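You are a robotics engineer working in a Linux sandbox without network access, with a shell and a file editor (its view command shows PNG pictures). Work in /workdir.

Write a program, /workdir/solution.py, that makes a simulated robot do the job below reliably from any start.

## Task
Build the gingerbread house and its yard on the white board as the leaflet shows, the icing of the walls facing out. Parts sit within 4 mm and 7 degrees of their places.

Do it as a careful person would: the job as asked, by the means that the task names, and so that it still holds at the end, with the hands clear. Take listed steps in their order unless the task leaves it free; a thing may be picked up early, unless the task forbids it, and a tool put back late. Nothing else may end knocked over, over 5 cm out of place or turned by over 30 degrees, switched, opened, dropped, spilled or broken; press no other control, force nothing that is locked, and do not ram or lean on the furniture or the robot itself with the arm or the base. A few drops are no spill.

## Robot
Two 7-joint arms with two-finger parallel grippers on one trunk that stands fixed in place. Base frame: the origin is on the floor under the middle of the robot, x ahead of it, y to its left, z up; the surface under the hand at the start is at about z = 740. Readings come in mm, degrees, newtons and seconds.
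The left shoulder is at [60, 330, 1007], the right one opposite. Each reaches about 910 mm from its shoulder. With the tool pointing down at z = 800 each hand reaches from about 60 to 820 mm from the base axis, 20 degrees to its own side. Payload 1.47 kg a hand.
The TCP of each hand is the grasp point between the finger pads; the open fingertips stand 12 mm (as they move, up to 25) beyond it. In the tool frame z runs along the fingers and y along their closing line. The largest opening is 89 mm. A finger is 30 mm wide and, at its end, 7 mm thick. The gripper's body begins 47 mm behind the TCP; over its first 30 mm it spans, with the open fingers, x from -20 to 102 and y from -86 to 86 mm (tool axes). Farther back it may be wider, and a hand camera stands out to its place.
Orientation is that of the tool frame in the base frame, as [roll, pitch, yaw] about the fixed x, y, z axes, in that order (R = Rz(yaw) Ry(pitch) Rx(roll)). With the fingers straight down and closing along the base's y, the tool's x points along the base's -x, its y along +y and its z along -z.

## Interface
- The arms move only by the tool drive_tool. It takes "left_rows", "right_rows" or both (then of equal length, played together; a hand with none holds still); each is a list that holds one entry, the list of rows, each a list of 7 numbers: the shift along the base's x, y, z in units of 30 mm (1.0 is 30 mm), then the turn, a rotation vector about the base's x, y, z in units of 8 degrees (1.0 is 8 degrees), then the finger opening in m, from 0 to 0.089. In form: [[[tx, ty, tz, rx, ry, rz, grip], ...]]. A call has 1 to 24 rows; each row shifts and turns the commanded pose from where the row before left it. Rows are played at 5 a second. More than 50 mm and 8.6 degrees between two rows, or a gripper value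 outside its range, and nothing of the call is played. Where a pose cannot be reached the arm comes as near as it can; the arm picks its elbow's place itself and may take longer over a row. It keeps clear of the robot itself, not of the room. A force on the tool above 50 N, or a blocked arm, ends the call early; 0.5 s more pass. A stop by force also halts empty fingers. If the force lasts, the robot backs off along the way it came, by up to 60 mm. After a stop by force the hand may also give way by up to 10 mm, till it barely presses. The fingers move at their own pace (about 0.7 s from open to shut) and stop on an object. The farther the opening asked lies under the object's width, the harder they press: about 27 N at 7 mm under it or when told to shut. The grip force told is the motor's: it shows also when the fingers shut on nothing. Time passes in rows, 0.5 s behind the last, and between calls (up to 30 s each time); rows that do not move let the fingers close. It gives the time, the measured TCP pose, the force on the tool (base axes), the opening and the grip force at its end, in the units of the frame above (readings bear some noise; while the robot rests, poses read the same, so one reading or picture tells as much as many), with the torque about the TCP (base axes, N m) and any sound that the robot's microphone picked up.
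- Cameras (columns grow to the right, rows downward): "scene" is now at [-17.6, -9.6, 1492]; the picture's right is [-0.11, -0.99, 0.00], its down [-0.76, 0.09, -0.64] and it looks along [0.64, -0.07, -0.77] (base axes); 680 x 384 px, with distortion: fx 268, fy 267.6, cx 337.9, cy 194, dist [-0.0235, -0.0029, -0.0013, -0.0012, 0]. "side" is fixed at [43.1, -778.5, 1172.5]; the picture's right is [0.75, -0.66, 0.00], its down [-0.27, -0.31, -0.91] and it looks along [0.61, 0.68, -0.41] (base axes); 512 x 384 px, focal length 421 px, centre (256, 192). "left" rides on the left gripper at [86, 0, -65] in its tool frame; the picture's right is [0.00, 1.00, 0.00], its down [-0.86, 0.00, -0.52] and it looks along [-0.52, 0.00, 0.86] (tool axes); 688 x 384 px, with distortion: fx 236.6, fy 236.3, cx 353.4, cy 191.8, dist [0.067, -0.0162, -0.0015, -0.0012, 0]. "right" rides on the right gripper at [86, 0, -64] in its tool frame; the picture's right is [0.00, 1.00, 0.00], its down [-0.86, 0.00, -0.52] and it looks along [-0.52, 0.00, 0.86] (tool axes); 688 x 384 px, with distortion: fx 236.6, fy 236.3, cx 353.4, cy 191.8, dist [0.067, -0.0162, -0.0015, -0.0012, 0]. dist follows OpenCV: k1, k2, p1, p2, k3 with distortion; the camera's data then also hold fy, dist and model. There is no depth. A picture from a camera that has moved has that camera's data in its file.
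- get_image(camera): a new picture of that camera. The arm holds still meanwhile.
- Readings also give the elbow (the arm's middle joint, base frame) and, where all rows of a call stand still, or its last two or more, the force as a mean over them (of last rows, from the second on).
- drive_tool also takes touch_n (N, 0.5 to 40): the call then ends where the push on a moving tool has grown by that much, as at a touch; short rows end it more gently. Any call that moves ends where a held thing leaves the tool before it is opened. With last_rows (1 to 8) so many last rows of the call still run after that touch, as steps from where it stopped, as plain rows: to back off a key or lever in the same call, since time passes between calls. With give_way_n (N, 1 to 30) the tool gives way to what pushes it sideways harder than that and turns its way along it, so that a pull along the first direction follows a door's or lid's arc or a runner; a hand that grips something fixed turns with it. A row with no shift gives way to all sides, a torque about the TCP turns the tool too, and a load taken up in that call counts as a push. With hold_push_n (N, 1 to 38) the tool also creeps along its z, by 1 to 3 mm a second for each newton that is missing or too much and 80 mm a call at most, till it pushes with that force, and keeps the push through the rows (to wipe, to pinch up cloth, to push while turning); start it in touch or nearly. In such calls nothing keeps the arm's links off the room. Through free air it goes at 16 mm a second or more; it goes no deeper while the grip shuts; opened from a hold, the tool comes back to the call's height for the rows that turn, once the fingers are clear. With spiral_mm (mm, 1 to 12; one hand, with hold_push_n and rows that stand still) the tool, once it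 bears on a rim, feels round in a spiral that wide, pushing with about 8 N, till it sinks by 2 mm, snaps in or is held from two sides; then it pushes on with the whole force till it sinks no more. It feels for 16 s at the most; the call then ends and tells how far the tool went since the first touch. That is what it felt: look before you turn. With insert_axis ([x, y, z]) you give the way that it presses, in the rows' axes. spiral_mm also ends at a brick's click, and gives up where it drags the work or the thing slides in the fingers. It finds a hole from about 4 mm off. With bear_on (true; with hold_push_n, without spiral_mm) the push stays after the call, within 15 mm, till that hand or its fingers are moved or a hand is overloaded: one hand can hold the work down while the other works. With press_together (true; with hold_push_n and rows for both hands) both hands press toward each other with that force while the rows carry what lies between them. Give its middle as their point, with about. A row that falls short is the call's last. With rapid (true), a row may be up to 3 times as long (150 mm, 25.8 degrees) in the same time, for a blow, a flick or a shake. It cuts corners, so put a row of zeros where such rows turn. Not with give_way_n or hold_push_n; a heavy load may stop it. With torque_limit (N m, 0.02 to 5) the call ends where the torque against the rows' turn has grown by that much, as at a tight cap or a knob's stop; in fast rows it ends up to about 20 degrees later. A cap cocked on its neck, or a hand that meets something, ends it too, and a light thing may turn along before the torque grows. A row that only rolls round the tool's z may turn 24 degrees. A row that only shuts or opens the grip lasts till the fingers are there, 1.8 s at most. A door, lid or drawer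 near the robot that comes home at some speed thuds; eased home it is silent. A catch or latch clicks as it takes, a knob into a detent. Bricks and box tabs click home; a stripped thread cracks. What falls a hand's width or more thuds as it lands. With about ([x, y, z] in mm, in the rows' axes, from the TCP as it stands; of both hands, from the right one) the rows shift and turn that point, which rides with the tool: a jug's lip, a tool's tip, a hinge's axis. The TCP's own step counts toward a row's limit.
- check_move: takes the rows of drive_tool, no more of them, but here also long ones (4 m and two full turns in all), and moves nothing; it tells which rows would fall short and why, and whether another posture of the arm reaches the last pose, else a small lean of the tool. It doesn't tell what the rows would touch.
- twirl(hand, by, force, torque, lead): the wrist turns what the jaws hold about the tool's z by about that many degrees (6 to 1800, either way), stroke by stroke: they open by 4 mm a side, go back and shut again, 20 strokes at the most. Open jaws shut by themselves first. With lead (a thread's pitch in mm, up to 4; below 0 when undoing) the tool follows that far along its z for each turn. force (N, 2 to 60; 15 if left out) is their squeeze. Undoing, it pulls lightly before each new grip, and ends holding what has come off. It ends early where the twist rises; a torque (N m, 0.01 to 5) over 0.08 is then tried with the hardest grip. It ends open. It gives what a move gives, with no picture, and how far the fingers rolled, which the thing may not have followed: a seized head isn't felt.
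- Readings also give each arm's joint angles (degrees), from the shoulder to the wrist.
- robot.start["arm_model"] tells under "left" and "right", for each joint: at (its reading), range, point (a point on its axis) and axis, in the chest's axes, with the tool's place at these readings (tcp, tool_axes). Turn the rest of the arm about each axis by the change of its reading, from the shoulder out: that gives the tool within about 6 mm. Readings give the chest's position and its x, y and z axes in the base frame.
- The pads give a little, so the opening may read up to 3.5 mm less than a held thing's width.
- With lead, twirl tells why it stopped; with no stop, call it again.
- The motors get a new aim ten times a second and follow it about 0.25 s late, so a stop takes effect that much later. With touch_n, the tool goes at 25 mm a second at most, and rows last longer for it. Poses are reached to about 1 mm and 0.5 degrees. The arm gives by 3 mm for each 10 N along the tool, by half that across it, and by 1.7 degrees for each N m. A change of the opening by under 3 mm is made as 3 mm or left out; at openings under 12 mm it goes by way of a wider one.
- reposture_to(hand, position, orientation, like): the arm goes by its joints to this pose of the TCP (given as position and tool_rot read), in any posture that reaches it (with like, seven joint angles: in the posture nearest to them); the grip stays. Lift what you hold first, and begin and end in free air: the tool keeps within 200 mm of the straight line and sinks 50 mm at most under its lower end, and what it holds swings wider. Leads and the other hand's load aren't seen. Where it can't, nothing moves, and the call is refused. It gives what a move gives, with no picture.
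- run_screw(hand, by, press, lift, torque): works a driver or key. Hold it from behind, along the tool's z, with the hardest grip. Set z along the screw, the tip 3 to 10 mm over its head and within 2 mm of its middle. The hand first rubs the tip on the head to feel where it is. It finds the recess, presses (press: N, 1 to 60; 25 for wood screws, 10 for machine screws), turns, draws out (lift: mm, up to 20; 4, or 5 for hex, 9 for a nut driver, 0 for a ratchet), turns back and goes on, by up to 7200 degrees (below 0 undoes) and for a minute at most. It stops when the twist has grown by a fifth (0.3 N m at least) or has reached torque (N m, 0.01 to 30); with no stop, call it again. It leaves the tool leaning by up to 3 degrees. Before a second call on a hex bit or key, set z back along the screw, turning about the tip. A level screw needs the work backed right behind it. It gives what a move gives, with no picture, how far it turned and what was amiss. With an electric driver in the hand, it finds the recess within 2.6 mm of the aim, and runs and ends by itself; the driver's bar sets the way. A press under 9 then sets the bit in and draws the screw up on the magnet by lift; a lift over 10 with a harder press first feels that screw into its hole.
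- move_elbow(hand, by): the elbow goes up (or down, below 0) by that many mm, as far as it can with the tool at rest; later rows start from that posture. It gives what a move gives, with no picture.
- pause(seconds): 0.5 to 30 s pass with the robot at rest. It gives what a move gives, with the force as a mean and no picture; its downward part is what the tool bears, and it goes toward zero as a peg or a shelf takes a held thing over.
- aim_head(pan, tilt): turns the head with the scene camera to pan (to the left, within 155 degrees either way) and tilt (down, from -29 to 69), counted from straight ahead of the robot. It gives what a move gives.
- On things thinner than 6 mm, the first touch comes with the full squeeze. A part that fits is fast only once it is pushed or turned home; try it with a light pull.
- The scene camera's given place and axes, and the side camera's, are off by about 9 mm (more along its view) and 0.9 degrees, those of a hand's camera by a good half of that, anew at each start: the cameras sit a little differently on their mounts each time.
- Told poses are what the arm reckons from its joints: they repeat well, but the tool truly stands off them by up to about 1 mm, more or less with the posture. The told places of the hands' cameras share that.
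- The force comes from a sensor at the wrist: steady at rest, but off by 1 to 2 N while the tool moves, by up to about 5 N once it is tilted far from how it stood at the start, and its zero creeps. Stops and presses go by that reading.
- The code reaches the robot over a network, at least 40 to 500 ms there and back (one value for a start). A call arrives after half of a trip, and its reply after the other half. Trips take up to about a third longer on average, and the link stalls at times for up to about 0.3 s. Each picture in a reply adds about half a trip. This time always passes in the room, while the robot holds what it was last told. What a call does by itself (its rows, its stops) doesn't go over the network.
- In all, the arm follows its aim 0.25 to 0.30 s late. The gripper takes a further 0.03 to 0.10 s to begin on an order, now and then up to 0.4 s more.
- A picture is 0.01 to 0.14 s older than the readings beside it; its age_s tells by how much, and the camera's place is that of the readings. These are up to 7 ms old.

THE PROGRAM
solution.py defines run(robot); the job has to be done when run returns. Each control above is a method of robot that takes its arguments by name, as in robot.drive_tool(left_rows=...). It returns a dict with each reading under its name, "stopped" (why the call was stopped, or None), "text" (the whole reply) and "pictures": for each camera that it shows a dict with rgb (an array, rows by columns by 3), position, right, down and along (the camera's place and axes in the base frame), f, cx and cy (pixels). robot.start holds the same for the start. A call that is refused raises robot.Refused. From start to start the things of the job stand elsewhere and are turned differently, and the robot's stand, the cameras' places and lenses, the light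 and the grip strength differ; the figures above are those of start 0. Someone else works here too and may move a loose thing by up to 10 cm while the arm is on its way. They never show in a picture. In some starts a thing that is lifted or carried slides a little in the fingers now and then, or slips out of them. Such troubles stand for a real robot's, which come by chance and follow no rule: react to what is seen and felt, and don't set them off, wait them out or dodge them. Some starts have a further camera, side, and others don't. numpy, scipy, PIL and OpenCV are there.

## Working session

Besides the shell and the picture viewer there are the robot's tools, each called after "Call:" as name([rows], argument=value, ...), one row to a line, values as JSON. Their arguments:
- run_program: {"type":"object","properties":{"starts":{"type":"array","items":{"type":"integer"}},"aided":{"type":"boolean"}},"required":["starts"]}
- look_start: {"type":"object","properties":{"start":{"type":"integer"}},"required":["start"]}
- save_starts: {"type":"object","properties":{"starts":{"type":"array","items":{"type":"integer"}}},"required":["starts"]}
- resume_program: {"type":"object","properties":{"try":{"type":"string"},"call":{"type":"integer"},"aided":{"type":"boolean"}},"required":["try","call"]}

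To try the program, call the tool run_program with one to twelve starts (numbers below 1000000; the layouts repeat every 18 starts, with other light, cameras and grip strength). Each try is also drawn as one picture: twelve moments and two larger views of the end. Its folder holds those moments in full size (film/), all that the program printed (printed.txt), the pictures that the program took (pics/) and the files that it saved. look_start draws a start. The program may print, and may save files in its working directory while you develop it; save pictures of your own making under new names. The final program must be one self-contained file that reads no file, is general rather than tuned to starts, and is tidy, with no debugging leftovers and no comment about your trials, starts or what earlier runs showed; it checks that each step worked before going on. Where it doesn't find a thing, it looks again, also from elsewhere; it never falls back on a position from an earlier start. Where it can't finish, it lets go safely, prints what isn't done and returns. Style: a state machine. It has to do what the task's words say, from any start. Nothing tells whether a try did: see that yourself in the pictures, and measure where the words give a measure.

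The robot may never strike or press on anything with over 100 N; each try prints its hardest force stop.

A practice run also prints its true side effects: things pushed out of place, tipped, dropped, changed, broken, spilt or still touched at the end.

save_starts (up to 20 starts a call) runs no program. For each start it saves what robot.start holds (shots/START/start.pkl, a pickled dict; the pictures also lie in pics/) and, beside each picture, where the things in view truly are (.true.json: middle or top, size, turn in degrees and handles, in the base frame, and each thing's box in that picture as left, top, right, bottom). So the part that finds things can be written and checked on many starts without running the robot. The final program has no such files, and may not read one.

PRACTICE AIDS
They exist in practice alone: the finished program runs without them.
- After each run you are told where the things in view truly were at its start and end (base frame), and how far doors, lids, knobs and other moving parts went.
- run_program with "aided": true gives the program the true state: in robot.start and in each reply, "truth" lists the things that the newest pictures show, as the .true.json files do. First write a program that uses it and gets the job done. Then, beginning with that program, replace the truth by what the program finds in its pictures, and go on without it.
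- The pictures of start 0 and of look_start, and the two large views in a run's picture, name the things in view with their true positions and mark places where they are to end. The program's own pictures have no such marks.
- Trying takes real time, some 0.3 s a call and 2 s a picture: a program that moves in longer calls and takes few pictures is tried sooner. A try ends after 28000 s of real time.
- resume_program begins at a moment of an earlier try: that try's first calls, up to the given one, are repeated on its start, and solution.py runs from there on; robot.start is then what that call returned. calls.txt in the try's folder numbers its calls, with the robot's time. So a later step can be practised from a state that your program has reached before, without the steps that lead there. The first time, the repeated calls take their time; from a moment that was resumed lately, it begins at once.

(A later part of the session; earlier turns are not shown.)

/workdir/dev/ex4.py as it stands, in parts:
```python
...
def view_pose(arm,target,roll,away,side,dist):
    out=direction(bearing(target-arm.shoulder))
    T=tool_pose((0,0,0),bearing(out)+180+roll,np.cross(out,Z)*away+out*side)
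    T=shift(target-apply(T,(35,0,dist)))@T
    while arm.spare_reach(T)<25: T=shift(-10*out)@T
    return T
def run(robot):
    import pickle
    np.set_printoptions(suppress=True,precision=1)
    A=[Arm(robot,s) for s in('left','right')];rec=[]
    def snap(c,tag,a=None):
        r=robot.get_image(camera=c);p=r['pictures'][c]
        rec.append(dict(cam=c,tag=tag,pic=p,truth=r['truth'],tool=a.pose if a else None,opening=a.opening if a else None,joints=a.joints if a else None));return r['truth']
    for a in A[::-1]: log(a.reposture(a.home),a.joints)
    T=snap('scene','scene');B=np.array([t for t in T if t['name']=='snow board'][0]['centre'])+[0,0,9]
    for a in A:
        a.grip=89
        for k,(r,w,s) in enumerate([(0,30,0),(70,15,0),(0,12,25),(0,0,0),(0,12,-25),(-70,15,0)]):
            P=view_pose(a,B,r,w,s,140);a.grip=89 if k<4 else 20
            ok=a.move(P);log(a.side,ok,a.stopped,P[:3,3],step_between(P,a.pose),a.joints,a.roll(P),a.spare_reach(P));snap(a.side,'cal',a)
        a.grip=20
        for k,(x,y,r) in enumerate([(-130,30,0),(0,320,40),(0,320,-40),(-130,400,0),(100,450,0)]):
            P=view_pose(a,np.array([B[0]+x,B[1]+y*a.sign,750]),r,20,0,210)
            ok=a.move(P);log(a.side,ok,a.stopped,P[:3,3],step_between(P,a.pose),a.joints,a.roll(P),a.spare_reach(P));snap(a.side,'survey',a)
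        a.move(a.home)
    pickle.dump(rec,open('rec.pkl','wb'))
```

View /workdir/pics/u.png

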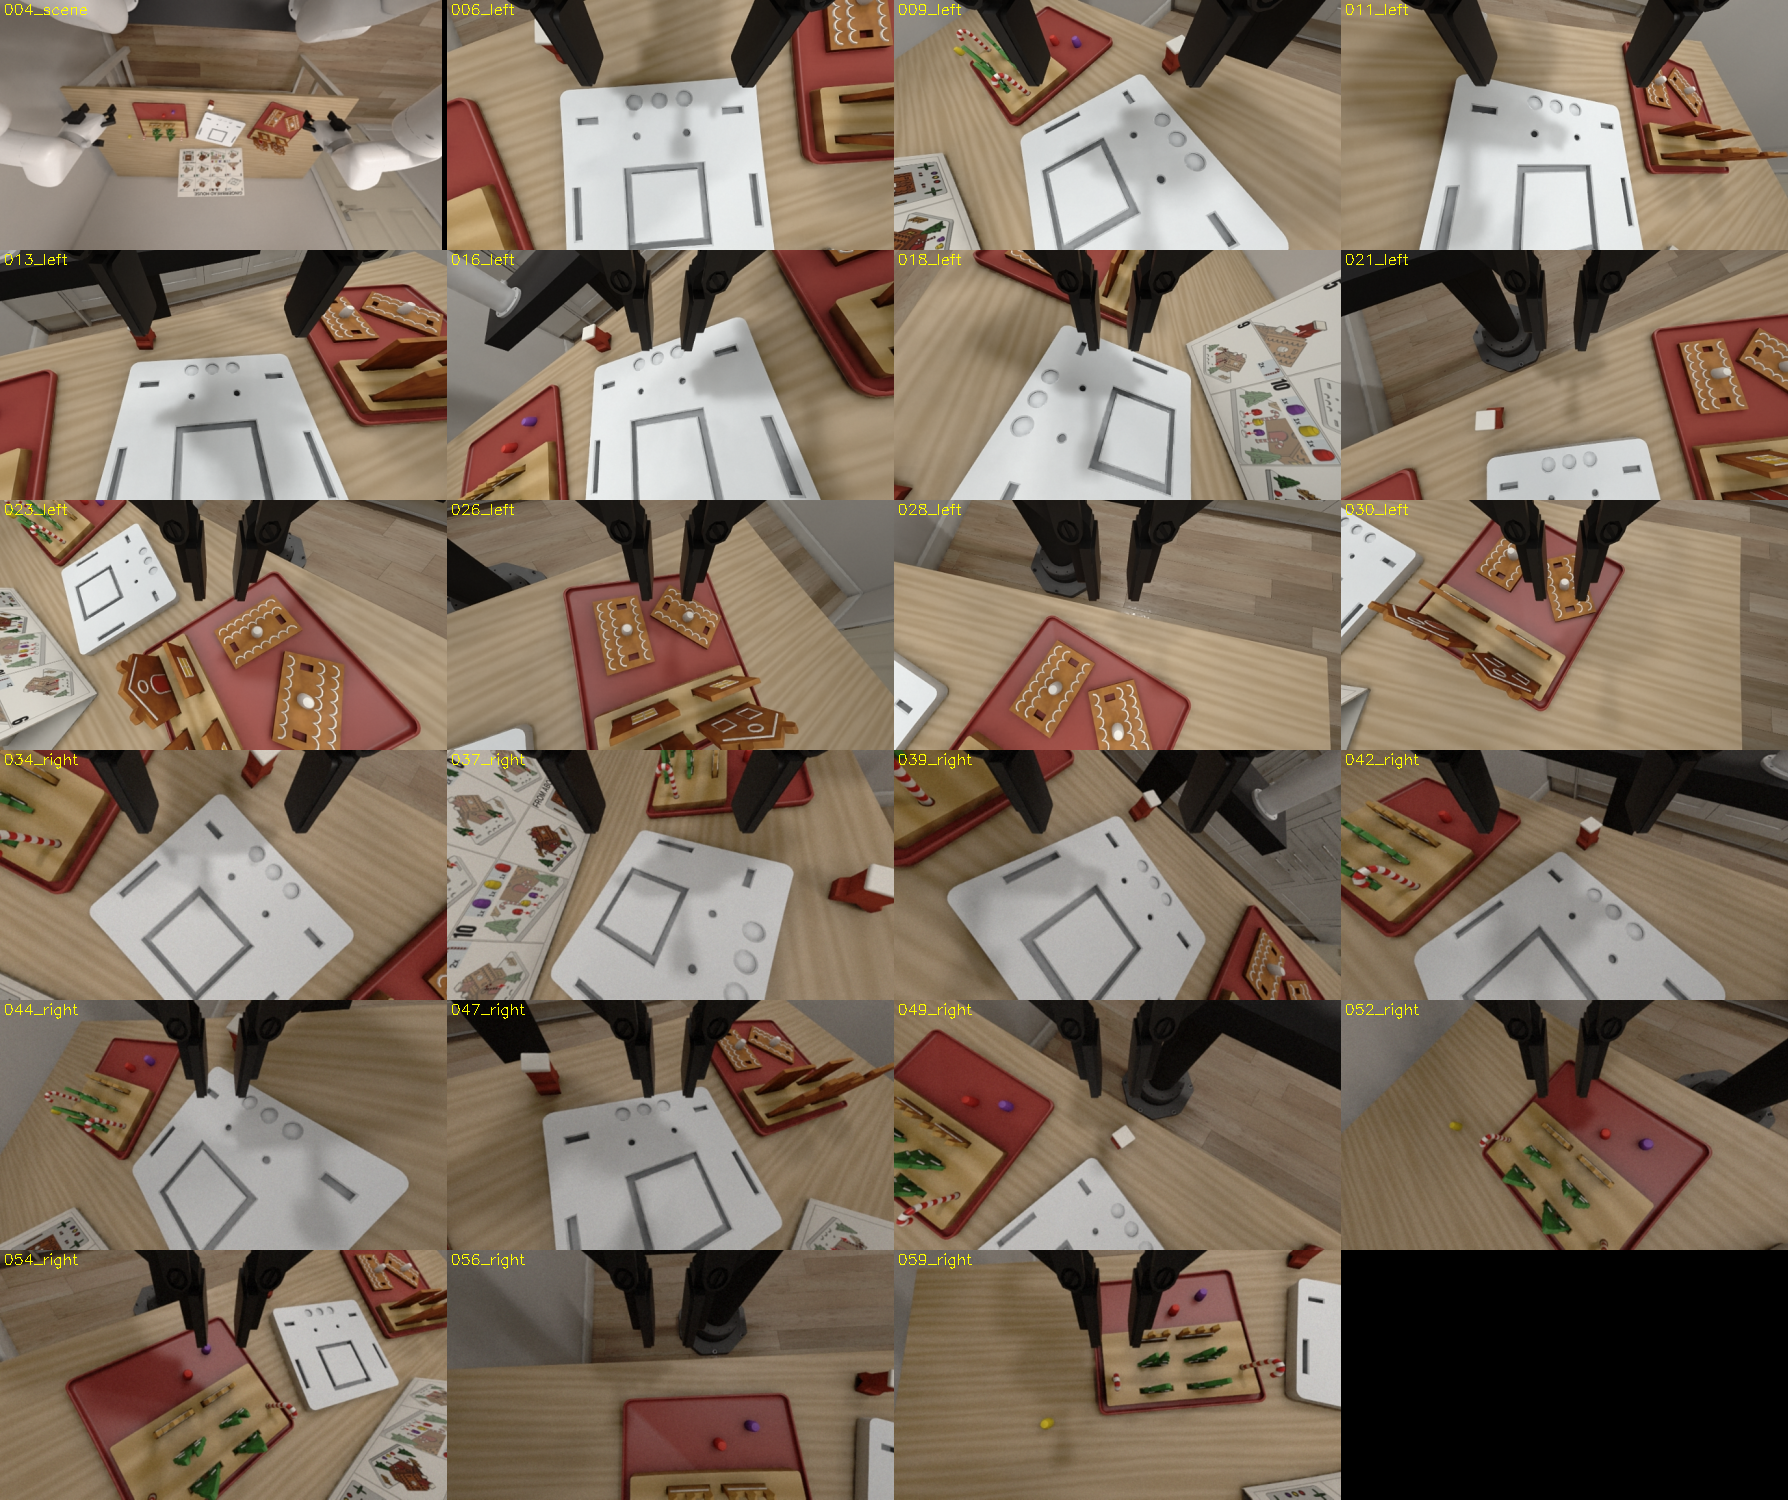

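```bash
cd /workdir/dev; sed -i 's/apply(T,(35,0,dist))/apply(T,(10,0,dist))/; s/\[(-130,30,0),(0,320,40),(0,320,-40),(-130,400,0),(100,450,0)\]/[(-100,30,0),(40,330,40),(40,330,-40),(-60,400,0),(130,400,0)]/' ex4.py; cat ../src/10_geom.py ../src/40_arm.py ex4.py > ../solution.py; grep -n "10,0,dist\|40,330" ex4.py | cut -c1-120
```

```text
6:    T=shift(target-apply(T,(10,0,dist)))@T
24:        for k,(x,y,r) in enumerate([(-100,30,0),(40,330,40),(40,330,-40),(-60,400,0),(130,400,0)]):
```

Call:
run_program(starts=[36,37,39,42,43,45,46,48,49], aided=true)

```text
start 36: the program ran to its end; ended at 79 s after 49 calls; force stops 0; side effects: none; picture: runs/010_start36/film.png
truly, at the start (base frame, mm): snow board middle [631.0, -120.0, 749.0], turned -96.0 degrees; window gable middle [751.0, 310.0, 802.0], turned -98.0 degrees; door gable middle [733.0, 187.0, 802.0], turned -98.0 degrees; gingerbread wall middle [704.0, 317.0, 783.0], turned -98.0 degrees; gingerbread roof middle [608.0, 318.0, 758.0], turned 75.0 degrees; tree lower half middle [665.0, -395.0, 781.0], turned -90.0 degrees; tree upper half middle [710.0, -395.0, 783.0], turned -90.0 degrees; biscuit fence middle [620.0, -395.0, 769.0], turned -90.0 degrees; candy cane middle [696.0, -327.0, 782.0], turned 0.0 degrees; gingerbread wall middle [686.0, 194.0, 783.0], turned -98.0 degrees; gingerbread roof middle [561.0, 213.0, 758.0], turned -98.0 degrees; tree lower half middle [665.0, -475.0, 781.0], turned -90.0 degrees; tree upper half middle [710.0, -475.0, 783.0], turned -90.0 degrees; biscuit fence middle [620.0, -475.0, 769.0], turned -90.0 degrees; candy cane middle [696.0, -543.0, 782.0], turned 0.0 degrees; biscuit chimney middle [461.0, -193.0, 762.0], turned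 134.0 degrees
truly, at the end (base frame, mm): snow board middle [631.0, -120.0, 749.0], turned -96.0 degrees; window gable middle [751.0, 310.0, 802.0], turned -98.0 degrees; door gable middle [733.0, 187.0, 802.0], turned -98.0 degrees; gingerbread wall middle [704.0, 317.0, 783.0], turned -98.0 degrees; gingerbread roof middle [608.0, 318.0, 758.0], turned 75.0 degrees; tree lower half middle [665.0, -395.0, 781.0], turned -90.0 degrees; tree upper half middle [710.0, -395.0, 783.0], turned -90.0 degrees; biscuit fence middle [620.0, -395.0, 769.0], turned -90.0 degrees; candy cane middle [696.0, -327.0, 782.0], turned 0.0 degrees; gingerbread wall middle [686.0, 194.0, 783.0], turned -98.0 degrees; gingerbread roof middle [561.0, 213.0, 758.0], turned -98.0 degrees; tree lower half middle [665.0, -475.0, 781.0], turned -90.0 degrees; tree upper half middle [710.0, -475.0, 783.0], turned -90.0 degrees; biscuit fence middle [620.0, -475.0, 769.0], turned -90.0 degrees; candy cane middle [696.0, -543.0, 782.0], turned 0.0 degrees; biscuit chimney middle [461.0, -193.0, 762.0], turned 134.0 degrees

start 37: the program ran to its end; ended at 72 s after 49 calls; force stops 0; side effects: none; picture: runs/010_start37/film.png
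truly, at the start (base frame, mm): snow board middle [606.0, -99.0, 749.0], turned -91.0 degrees; window gable middle [685.0, 371.0, 802.0], turned -92.0 degrees; door gable middle [680.0, 247.0, 802.0], turned -92.0 degrees; gingerbread wall middle [637.0, 373.0, 783.0], turned -92.0 degrees; gingerbread roof middle [542.0, 405.0, 758.0], turned 93.0 degrees; tree lower half middle [615.0, -345.0, 781.0], turned -90.0 degrees; tree upper half middle [660.0, -345.0, 783.0], turned -90.0 degrees; biscuit fence middle [570.0, -345.0, 769.0], turned -90.0 degrees; candy cane middle [646.0, -277.0, 782.0], turned 0.0 degrees; gingerbread wall middle [632.0, 249.0, 783.0], turned -92.0 degrees; gingerbread roof middle [500.0, 273.0, 758.0], turned -138.0 degrees; tree lower half middle [615.0, -425.0, 781.0], turned -90.0 degrees; tree upper half middle [660.0, -425.0, 783.0], turned -90.0 degrees; biscuit fence middle [570.0, -425.0, 769.0], turned -90.0 degrees; candy cane middle [646.0, -493.0, 782.0], turned 0.0 degrees; biscuit chimney middle [417.0, -18.0, 762.0], turned -1.0 degrees
truly, at the end (base frame, mm): snow board middle [606.0, -99.0, 749.0], turned -91.0 degrees; window gable middle [685.0, 371.0, 802.0], turned -92.0 degrees; door gable middle [680.0, 247.0, 802.0], turned -92.0 degrees; gingerbread wall middle [637.0, 373.0, 783.0], turned -92.0 degrees; gingerbread roof middle [542.0, 405.0, 758.0], turned 93.0 degrees; tree lower half middle [615.0, -345.0, 781.0], turned -90.0 degrees; tree upper half middle [660.0, -345.0, 783.0], turned -90.0 degrees; biscuit fence middle [570.0, -345.0, 769.0], turned -90.0 degrees; candy cane middle [646.0, -277.0, 782.0], turned 0.0 degrees; gingerbread wall middle [632.0, 249.0, 783.0], turned -92.0 degrees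; gingerbread roof middle [500.0, 273.0, 758.0], turned -138.0 degrees; tree lower half middle [615.0, -425.0, 781.0], turned -90.0 degrees; tree upper half middle [660.0, -425.0, 783.0], turned -90.0 degrees; biscuit fence middle [570.0, -425.0, 769.0], turned -90.0 degrees; candy cane middle [646.0, -493.0, 782.0], turned 0.0 degrees; biscuit chimney middle [417.0, -18.0, 762.0], turned -1.0 degrees

start 39: the program ran to its end; ended at 81 s after 49 calls; force stops 0; side effects: none; picture: runs/010_start39/film.png
truly, at the start (base frame, mm): snow board middle [703.0, 2.0, 749.0], turned -92.0 degrees; window gable middle [788.0, 410.0, 802.0], turned -97.0 degrees; door gable middle [772.0, 287.0, 802.0], turned -97.0 degrees; gingerbread wall middle [740.0, 416.0, 783.0], turned -97.0 degrees; gingerbread roof middle [643.0, 455.0, 758.0], turned 88.0 degrees; tree lower half middle [715.0, -245.0, 781.0], turned -90.0 degrees; tree upper half middle [760.0, -245.0, 783.0], turned -90.0 degrees; biscuit fence middle [670.0, -245.0, 769.0], turned -90.0 degrees; candy cane middle [746.0, -177.0, 782.0], turned 0.0 degrees; gingerbread wall middle [724.0, 293.0, 783.0], turned -97.0 degrees; gingerbread roof middle [632.0, 315.0, 758.0], turned -84.0 degrees; tree lower half middle [715.0, -325.0, 781.0], turned -90.0 degrees; tree upper half middle [760.0, -325.0, 783.0], turned -90.0 degrees; biscuit fence middle [670.0, -325.0, 769.0], turned -90.0 degrees; candy cane middle [746.0, -393.0, 782.0], turned 0.0 degrees; biscuit chimney middle [733.0, -520.0, 762.0], turned 53.0 degrees
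truly, at the end (base frame, mm): snow board middle [703.0, 2.0, 749.0], turned -92.0 degrees; window gable middle [788.0, 410.0, 802.0], turned -97.0 degrees; door gable middle [772.0, 287.0, 802.0], turned -97.0 degrees; gingerbread wall middle [740.0, 416.0, 783.0], turned -97.0 degrees; gingerbread roof middle [643.0, 455.0, 758.0], turned 88.0 degrees; tree lower half middle [715.0, -245.0, 781.0], turned -90.0 degrees; tree upper half middle [760.0, -245.0, 783.0], turned -90.0 degrees; biscuit fence middle [670.0, -245.0, 769.0], turned -90.0 degrees; candy cane middle [746.0, -177.0, 782.0], turned 0.0 degrees; gingerbread wall middle [724.0, 293.0, 783.0], turned -97.0 degrees; gingerbread roof middle [632.0, 315.0, 758.0], turned -84.0 degrees; tree lower half middle [715.0, -325.0, 781.0], turned -90.0 degrees; tree upper half middle [760.0, -325.0, 783.0], turned -90.0 degrees; biscuit fence middle [670.0, -325.0, 769.0], turned -90.0 degrees; candy cane middle [746.0, -393.0, 782.0], turned 0.0 degrees; biscuit chimney middle [733.0, -520.0, 762.0], turned 53.0 degrees

start 42: the program ran to its end; ended at 63 s after 49 calls; force stops 0; side effects: none; picture: runs/010_start42/film.png
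truly, at the start (base frame, mm): snow board middle [567.0, 31.0, 749.0], turned -100.0 degrees; window gable middle [624.0, 424.0, 802.0], turned -91.0 degrees; door gable middle [622.0, 300.0, 802.0], turned -91.0 degrees; gingerbread wall middle [576.0, 424.0, 783.0], turned -91.0 degrees; gingerbread roof middle [762.0, 499.0, 753.0], turned 50.0 degrees; tree lower half middle [565.0, -245.0, 781.0], turned -90.0 degrees; tree upper half middle [610.0, -245.0, 783.0], turned -90.0 degrees; biscuit fence middle [520.0, -245.0, 769.0], turned -90.0 degrees; candy cane middle [596.0, -177.0, 782.0], turned 0.0 degrees; gingerbread wall middle [574.0, 300.0, 783.0], turned -91.0 degrees; gingerbread roof middle [448.0, 301.0, 758.0], turned -91.0 degrees; tree lower half middle [565.0, -325.0, 781.0], turned -90.0 degrees; tree upper half middle [610.0, -325.0, 783.0], turned -90.0 degrees; biscuit fence middle [520.0, -325.0, 769.0], turned -90.0 degrees; candy cane middle [596.0, -393.0, 782.0], turned 0.0 degrees; biscuit chimney middle [435.0, -236.0, 767.0], turned -42.0 degrees
truly, at the end (base frame, mm): snow board middle [567.0, 31.0, 749.0], turned -100.0 degrees; window gable middle [624.0, 424.0, 802.0], turned -91.0 degrees; door gable middle [622.0, 300.0, 802.0], turned -91.0 degrees; gingerbread wall middle [576.0, 424.0, 783.0], turned -91.0 degrees; gingerbread roof middle [762.0, 499.0, 753.0], turned 50.0 degrees; tree lower half middle [565.0, -245.0, 781.0], turned -90.0 degrees; tree upper half middle [610.0, -245.0, 783.0], turned -90.0 degrees; biscuit fence middle [520.0, -245.0, 769.0], turned -90.0 degrees; candy cane middle [596.0, -177.0, 782.0], turned 0.0 degrees; gingerbread wall middle [574.0, 300.0, 783.0], turned -91.0 degrees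; gingerbread roof middle [448.0, 301.0, 758.0], turned -91.0 degrees; tree lower half middle [565.0, -325.0, 781.0], turned -90.0 degrees; tree upper half middle [610.0, -325.0, 783.0], turned -90.0 degrees; biscuit fence middle [520.0, -325.0, 769.0], turned -90.0 degrees; candy cane middle [596.0, -393.0, 782.0], turned 0.0 degrees; biscuit chimney middle [435.0, -236.0, 767.0], turned -42.0 degrees

start 43: the program ran to its end; ended at 67 s after 49 calls; force stops 0; side effects: none; picture: runs/010_start43/film.png
truly, at the start (base frame, mm): snow board middle [577.0, -12.0, 749.0], turned -89.0 degrees; window gable middle [692.0, 497.0, 802.0], turned -63.0 degrees; door gable middle [749.0, 387.0, 802.0], turned -63.0 degrees; gingerbread wall middle [649.0, 475.0, 783.0], turned -63.0 degrees; gingerbread roof middle [538.0, 417.0, 758.0], turned -63.0 degrees; tree lower half middle [615.0, -295.0, 781.0], turned -90.0 degrees; tree upper half middle [660.0, -295.0, 783.0], turned -90.0 degrees; biscuit fence middle [570.0, -295.0, 769.0], turned -90.0 degrees; candy cane middle [646.0, -227.0, 782.0], turned 0.0 degrees; gingerbread wall middle [707.0, 365.0, 783.0], turned -63.0 degrees; gingerbread roof middle [595.0, 307.0, 758.0], turned -63.0 degrees; tree lower half middle [615.0, -375.0, 781.0], turned -90.0 degrees; tree upper half middle [660.0, -375.0, 783.0], turned -90.0 degrees; biscuit fence middle [570.0, -375.0, 769.0], turned -90.0 degrees; candy cane middle [646.0, -443.0, 782.0], turned 0.0 degrees; biscuit chimney middle [489.0, -399.0, 767.0], turned -146.0 degrees
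truly, at the end (base frame, mm): snow board middle [577.0, -12.0, 749.0], turned -89.0 degrees; window gable middle [692.0, 497.0, 802.0], turned -63.0 degrees; door gable middle [749.0, 387.0, 802.0], turned -63.0 degrees; gingerbread wall middle [649.0, 475.0, 783.0], turned -63.0 degrees; gingerbread roof middle [538.0, 417.0, 758.0], turned -63.0 degrees; tree lower half middle [615.0, -295.0, 781.0], turned -90.0 degrees; tree upper half middle [660.0, -295.0, 783.0], turned -90.0 degrees; biscuit fence middle [570.0, -295.0, 769.0], turned -90.0 degrees; candy cane middle [646.0, -227.0, 782.0], turned 0.0 degrees; gingerbread wall middle [707.0, 365.0, 783.0], turned -63.0 degrees; gingerbread roof middle [595.0, 307.0, 758.0], turned -63.0 degrees; tree lower half middle [615.0, -375.0, 781.0], turned -90.0 degrees; tree upper half middle [660.0, -375.0, 783.0], turned -90.0 degrees; biscuit fence middle [570.0, -375.0, 769.0], turned -90.0 degrees; candy cane middle [646.0, -443.0, 782.0], turned 0.0 degrees; biscuit chimney middle [489.0, -399.0, 767.0], turned -146.0 degrees

start 45: the program ran to its end; ended at 88 s after 49 calls; force stops 0; side effects: none; picture: runs/010_start45/film.png
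truly, at the start (base frame, mm): snow board middle [522.0, -93.0, 749.0], turned -92.0 degrees; window gable middle [598.0, 273.0, 802.0], turned -93.0 degrees; door gable middle [592.0, 149.0, 802.0], turned -93.0 degrees; gingerbread wall middle [550.0, 276.0, 783.0], turned -93.0 degrees; gingerbread roof middle [425.0, 283.0, 758.0], turned -93.0 degrees; tree lower half middle [515.0, -345.0, 781.0], turned -90.0 degrees; tree upper half middle [560.0, -345.0, 783.0], turned -90.0 degrees; biscuit fence middle [470.0, -345.0, 769.0], turned -90.0 degrees; candy cane middle [546.0, -277.0, 782.0], turned 0.0 degrees; gingerbread wall middle [544.0, 152.0, 783.0], turned -93.0 degrees; gingerbread roof middle [455.0, 126.0, 758.0], turned -90.0 degrees; tree lower half middle [515.0, -425.0, 781.0], turned -90.0 degrees; tree upper half middle [560.0, -425.0, 783.0], turned -90.0 degrees; biscuit fence middle [470.0, -425.0, 769.0], turned -90.0 degrees; candy cane middle [546.0, -493.0, 782.0], turned 0.0 degrees; biscuit chimney middle [393.0, -570.0, 762.0], turned 43.0 degrees
truly, at the end (base frame, mm): snow board middle [522.0, -93.0, 749.0], turned -92.0 degrees; window gable middle [598.0, 273.0, 802.0], turned -93.0 degrees; door gable middle [592.0, 149.0, 802.0], turned -93.0 degrees; gingerbread wall middle [550.0, 276.0, 783.0], turned -93.0 degrees; gingerbread roof middle [425.0, 283.0, 758.0], turned -93.0 degrees; tree lower half middle [515.0, -345.0, 781.0], turned -90.0 degrees; tree upper half middle [560.0, -345.0, 783.0], turned -90.0 degrees; biscuit fence middle [470.0, -345.0, 769.0], turned -90.0 degrees; candy cane middle [546.0, -277.0, 782.0], turned 0.0 degrees; gingerbread wall middle [544.0, 152.0, 783.0], turned -93.0 degrees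; gingerbread roof middle [455.0, 126.0, 758.0], turned -90.0 degrees; tree lower half middle [515.0, -425.0, 781.0], turned -90.0 degrees; tree upper half middle [560.0, -425.0, 783.0], turned -90.0 degrees; biscuit fence middle [470.0, -425.0, 769.0], turned -90.0 degrees; candy cane middle [546.0, -493.0, 782.0], turned 0.0 degrees; biscuit chimney middle [393.0, -570.0, 762.0], turned 43.0 degrees

start 46: the program ran to its end; ended at 72 s after 49 calls; force stops 0; side effects: none; picture: runs/010_start46/film.png
truly, at the start (base frame, mm): snow board middle [529.0, -42.0, 749.0], turned -87.0 degrees; window gable middle [674.0, 311.0, 802.0], turned -97.0 degrees; door gable middle [659.0, 188.0, 802.0], turned -97.0 degrees; gingerbread wall middle [627.0, 317.0, 783.0], turned -97.0 degrees; gingerbread roof middle [502.0, 332.0, 758.0], turned -97.0 degrees; tree lower half middle [565.0, -295.0, 781.0], turned -90.0 degrees; tree upper half middle [610.0, -295.0, 783.0], turned -90.0 degrees; biscuit fence middle [520.0, -295.0, 769.0], turned -90.0 degrees; candy cane middle [596.0, -227.0, 782.0], turned 0.0 degrees; gingerbread wall middle [612.0, 194.0, 783.0], turned -97.0 degrees; gingerbread roof middle [482.0, 236.0, 758.0], turned 91.0 degrees; tree lower half middle [565.0, -375.0, 781.0], turned -90.0 degrees; tree upper half middle [610.0, -375.0, 783.0], turned -90.0 degrees; biscuit fence middle [520.0, -375.0, 769.0], turned -90.0 degrees; candy cane middle [596.0, -443.0, 782.0], turned 0.0 degrees; biscuit chimney middle [818.0, -329.0, 762.0], turned -159.0 degrees
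truly, at the end (base frame, mm): snow board middle [529.0, -42.0, 749.0], turned -87.0 degrees; window gable middle [674.0, 311.0, 802.0], turned -97.0 degrees; door gable middle [659.0, 188.0, 802.0], turned -97.0 degrees; gingerbread wall middle [627.0, 317.0, 783.0], turned -97.0 degrees; gingerbread roof middle [502.0, 332.0, 758.0], turned -97.0 degrees; tree lower half middle [565.0, -295.0, 781.0], turned -90.0 degrees; tree upper half middle [610.0, -295.0, 783.0], turned -90.0 degrees; biscuit fence middle [520.0, -295.0, 769.0], turned -90.0 degrees; candy cane middle [596.0, -227.0, 782.0], turned 0.0 degrees; gingerbread wall middle [612.0, 194.0, 783.0], turned -97.0 degrees; gingerbread roof middle [482.0, 236.0, 758.0], turned 91.0 degrees; tree lower half middle [565.0, -375.0, 781.0], turned -90.0 degrees; tree upper half middle [610.0, -375.0, 783.0], turned -90.0 degrees; biscuit fence middle [520.0, -375.0, 769.0], turned -90.0 degrees; candy cane middle [596.0, -443.0, 782.0], turned 0.0 degrees; biscuit chimney middle [818.0, -329.0, 762.0], turned -159.0 degrees

start 48: the program ran to its end; ended at 65 s after 49 calls; force stops 0; side effects: none; picture: runs/010_start48/film.png
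truly, at the start (base frame, mm): snow board middle [559.0, -36.0, 749.0], turned -95.0 degrees; window gable middle [708.0, 383.0, 802.0], turned -114.0 degrees; door gable middle [658.0, 270.0, 802.0], turned -114.0 degrees; gingerbread wall middle [664.0, 403.0, 783.0], turned -114.0 degrees; gingerbread roof middle [549.0, 453.0, 758.0], turned -114.0 degrees; tree lower half middle [565.0, -295.0, 781.0], turned -90.0 degrees; tree upper half middle [610.0, -295.0, 783.0], turned -90.0 degrees; biscuit fence middle [520.0, -295.0, 769.0], turned -90.0 degrees; candy cane middle [596.0, -227.0, 782.0], turned 0.0 degrees; gingerbread wall middle [614.0, 289.0, 783.0], turned -114.0 degrees; gingerbread roof middle [499.0, 340.0, 758.0], turned -114.0 degrees; tree lower half middle [565.0, -375.0, 781.0], turned -90.0 degrees; tree upper half middle [610.0, -375.0, 783.0], turned -90.0 degrees; biscuit fence middle [520.0, -375.0, 769.0], turned -90.0 degrees; candy cane middle [596.0, -443.0, 782.0], turned 0.0 degrees; biscuit chimney middle [353.0, -251.0, 762.0], turned -121.0 degrees
truly, at the end (base frame, mm): snow board middle [559.0, -36.0, 749.0], turned -95.0 degrees; window gable middle [708.0, 383.0, 802.0], turned -114.0 degrees; door gable middle [658.0, 270.0, 802.0], turned -114.0 degrees; gingerbread wall middle [664.0, 403.0, 783.0], turned -114.0 degrees; gingerbread roof middle [549.0, 453.0, 758.0], turned -114.0 degrees; tree lower half middle [565.0, -295.0, 781.0], turned -90.0 degrees; tree upper half middle [610.0, -295.0, 783.0], turned -90.0 degrees; biscuit fence middle [520.0, -295.0, 769.0], turned -90.0 degrees; candy cane middle [596.0, -227.0, 782.0], turned 0.0 degrees; gingerbread wall middle [614.0, 289.0, 783.0], turned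 -114.0 degrees; gingerbread roof middle [499.0, 340.0, 758.0], turned -114.0 degrees; tree lower half middle [565.0, -375.0, 781.0], turned -90.0 degrees; tree upper half middle [610.0, -375.0, 783.0], turned -90.0 degrees; biscuit fence middle [520.0, -375.0, 769.0], turned -90.0 degrees; candy cane middle [596.0, -443.0, 782.0], turned 0.0 degrees; biscuit chimney middle [353.0, -251.0, 762.0], turned -121.0 degrees

start 49: the program ran to its end; ended at 72 s after 49 calls; force stops 0; side effects: none; picture: runs/010_start49/film.png
truly, at the start (base frame, mm): snow board middle [604.0, 74.0, 749.0], turned -84.0 degrees; window gable middle [726.0, 522.0, 802.0], turned -90.0 degrees; door gable middle [725.0, 398.0, 802.0], turned -90.0 degrees; gingerbread wall middle [678.0, 523.0, 783.0], turned -90.0 degrees; gingerbread roof middle [594.0, 528.0, 758.0], turned 97.0 degrees; tree lower half middle [615.0, -195.0, 781.0], turned -90.0 degrees; tree upper half middle [660.0, -195.0, 783.0], turned -90.0 degrees; biscuit fence middle [570.0, -195.0, 769.0], turned -90.0 degrees; candy cane middle [646.0, -127.0, 782.0], turned 0.0 degrees; gingerbread wall middle [677.0, 399.0, 783.0], turned -90.0 degrees; gingerbread roof middle [551.0, 400.0, 758.0], turned -90.0 degrees; tree lower half middle [615.0, -275.0, 781.0], turned -90.0 degrees; tree upper half middle [660.0, -275.0, 783.0], turned -90.0 degrees; biscuit fence middle [570.0, -275.0, 769.0], turned -90.0 degrees; candy cane middle [646.0, -343.0, 782.0], turned 0.0 degrees; biscuit chimney middle [430.0, 116.0, 762.0], turned 173.0 degrees
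truly, at the end (base frame, mm): snow board middle [604.0, 74.0, 749.0], turned -84.0 degrees; window gable middle [726.0, 522.0, 802.0], turned -90.0 degrees; door gable middle [725.0, 398.0, 802.0], turned -90.0 degrees; gingerbread wall middle [678.0, 523.0, 783.0], turned -90.0 degrees; gingerbread roof middle [594.0, 528.0, 758.0], turned 97.0 degrees; tree lower half middle [615.0, -195.0, 781.0], turned -90.0 degrees; tree upper half middle [660.0, -195.0, 783.0], turned -90.0 degrees; biscuit fence middle [570.0, -195.0, 769.0], turned -90.0 degrees; candy cane middle [646.0, -127.0, 782.0], turned 0.0 degrees; gingerbread wall middle [677.0, 399.0, 783.0], turned -90.0 degrees; gingerbread roof middle [551.0, 400.0, 758.0], turned -90.0 degrees; tree lower half middle [615.0, -275.0, 781.0], turned -90.0 degrees; tree upper half middle [660.0, -275.0, 783.0], turned -90.0 degrees; biscuit fence middle [570.0, -275.0, 769.0], turned -90.0 degrees; candy cane middle [646.0, -343.0, 782.0], turned 0.0 degrees; biscuit chimney middle [430.0, 116.0, 762.0], turned 173.0 degrees
```

```bash
cd /workdir/dev; ls ../runs/005_start8/pics/*.png | xargs -n1 basename | tr '\n' ' '; sed -n 1,60p ex2.py | cut -c1-220; ls -t ../pics | head -30 | tr '\n' ' '
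```

```text
000_left.png 000_right.png 000_scene.png 000_side.png 004_scene.png 006_left.png 009_left.png 011_left.png 013_left.png 016_left.png 018_left.png 020_left.png 026_right.png 028_right.png 030_right.png 033_right.png 035_right.png 037_right.png 040_right.png 050_right.png 051_left.png 053_right.png 054_left.png 056_right.png 057_left.png 060_right.png 061_left.png 063_right.png 064_left.png 067_right.png 069_right.png 071_right.png 076_left.png 079_left.png 081_left.png 086_right.png 088_right.png 090_right.png 093_right.png 094_left.png 106_left.png 109_left.png 111_left.png 116_right.png 118_right.png 120_right.png 123_right.png 124_left.png 136_left.png 138_left.png 140_left.png 145_right.png 147_right.png 149_right.png 152_right.png 153_left.png 169_right.png 172_right.png 174_right.png 178_left.png 180_left.png 183_left.png 185_left.png 186_right.png 197_right.png 199_right.png 202_right.png 206_left.png 208_left.png 210_left.png 212_left.png 213_right.png 225_right.png 227_right.png 229_right.png 234_left.png 236_left.png 238_left.png 240_left.png 241_right.png 252_right.png 254_right.png 256_right.png 261_left.png 263_left.png 265_left.png 267_left.png 268_right.png 279_right.png 281_right.png 283_right.png 288_left.png 290_left.png 292_left.png 294_left.png 295_right.png def run(robot):
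    np.set_printoptions(suppress=True,precision=1)
    b=Bot2(robot)
    b.rep('right',[400,-380,1020],Rz(180)@DOWN); b.rep('left',[400,380,1020],Rz(180)@DOWN)
    b.go('left',[500,100,900])
    rng=np.random.default_rng(0)
    for i in range(4): b.go('left')
    for sc in (20,3,1,.4):
        for i in range(5): b.go('left',b.cmd['left'][0]+rng.normal(size=3)*sc)
    log('slow')
    for i in range(4): b.go('left',b.cmd['left'][0]+[0,0,-10],step=3,touch_n=5)
    log('hold')
    for i in range(4): b.go('left',b.cmd['left'][0]+rng.normal(size=3)*10,hold=4)
    log(robot.check_move(left_rows=[[[10,0,0,0,0,0,.05],[5,0,0,0,0,0,.05]]]))
    def board():
        t=robot.get_image(camera='scene')['truth']; return [x for x in t if x['name']=='snow board']
    B=board();log(B);c=np.array(B[0]['centre'])
    R=Rz(90)@DOWN
    b.go('left',[c[0]-25,c[1],820],R,grip=0,hold=3)
    b.go('left',[c[0]-25,c[1],775],step=3,touch_n=3)
    for F in (8,15,25):
        b.go('left',hold=3,hold_push_n=F); b.cmd['left']=b.pose('left')
        b.go('left',b.cmd['left'][0]+[-30,0,0],step=4,hold_push_n=F); log(b.last['text'][-400:]); b.cmd['left']=b.pose('left')
        log(F,board())
    b.go('left',b.cmd['left'][0]+[0,0,100]);b.go('left',[400,380,1020],Rz(180)@DOWN)
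    log(board())
u.png t.png c.png b.png a.png t16.png t10.png t9.png all1.png all0.png 
```

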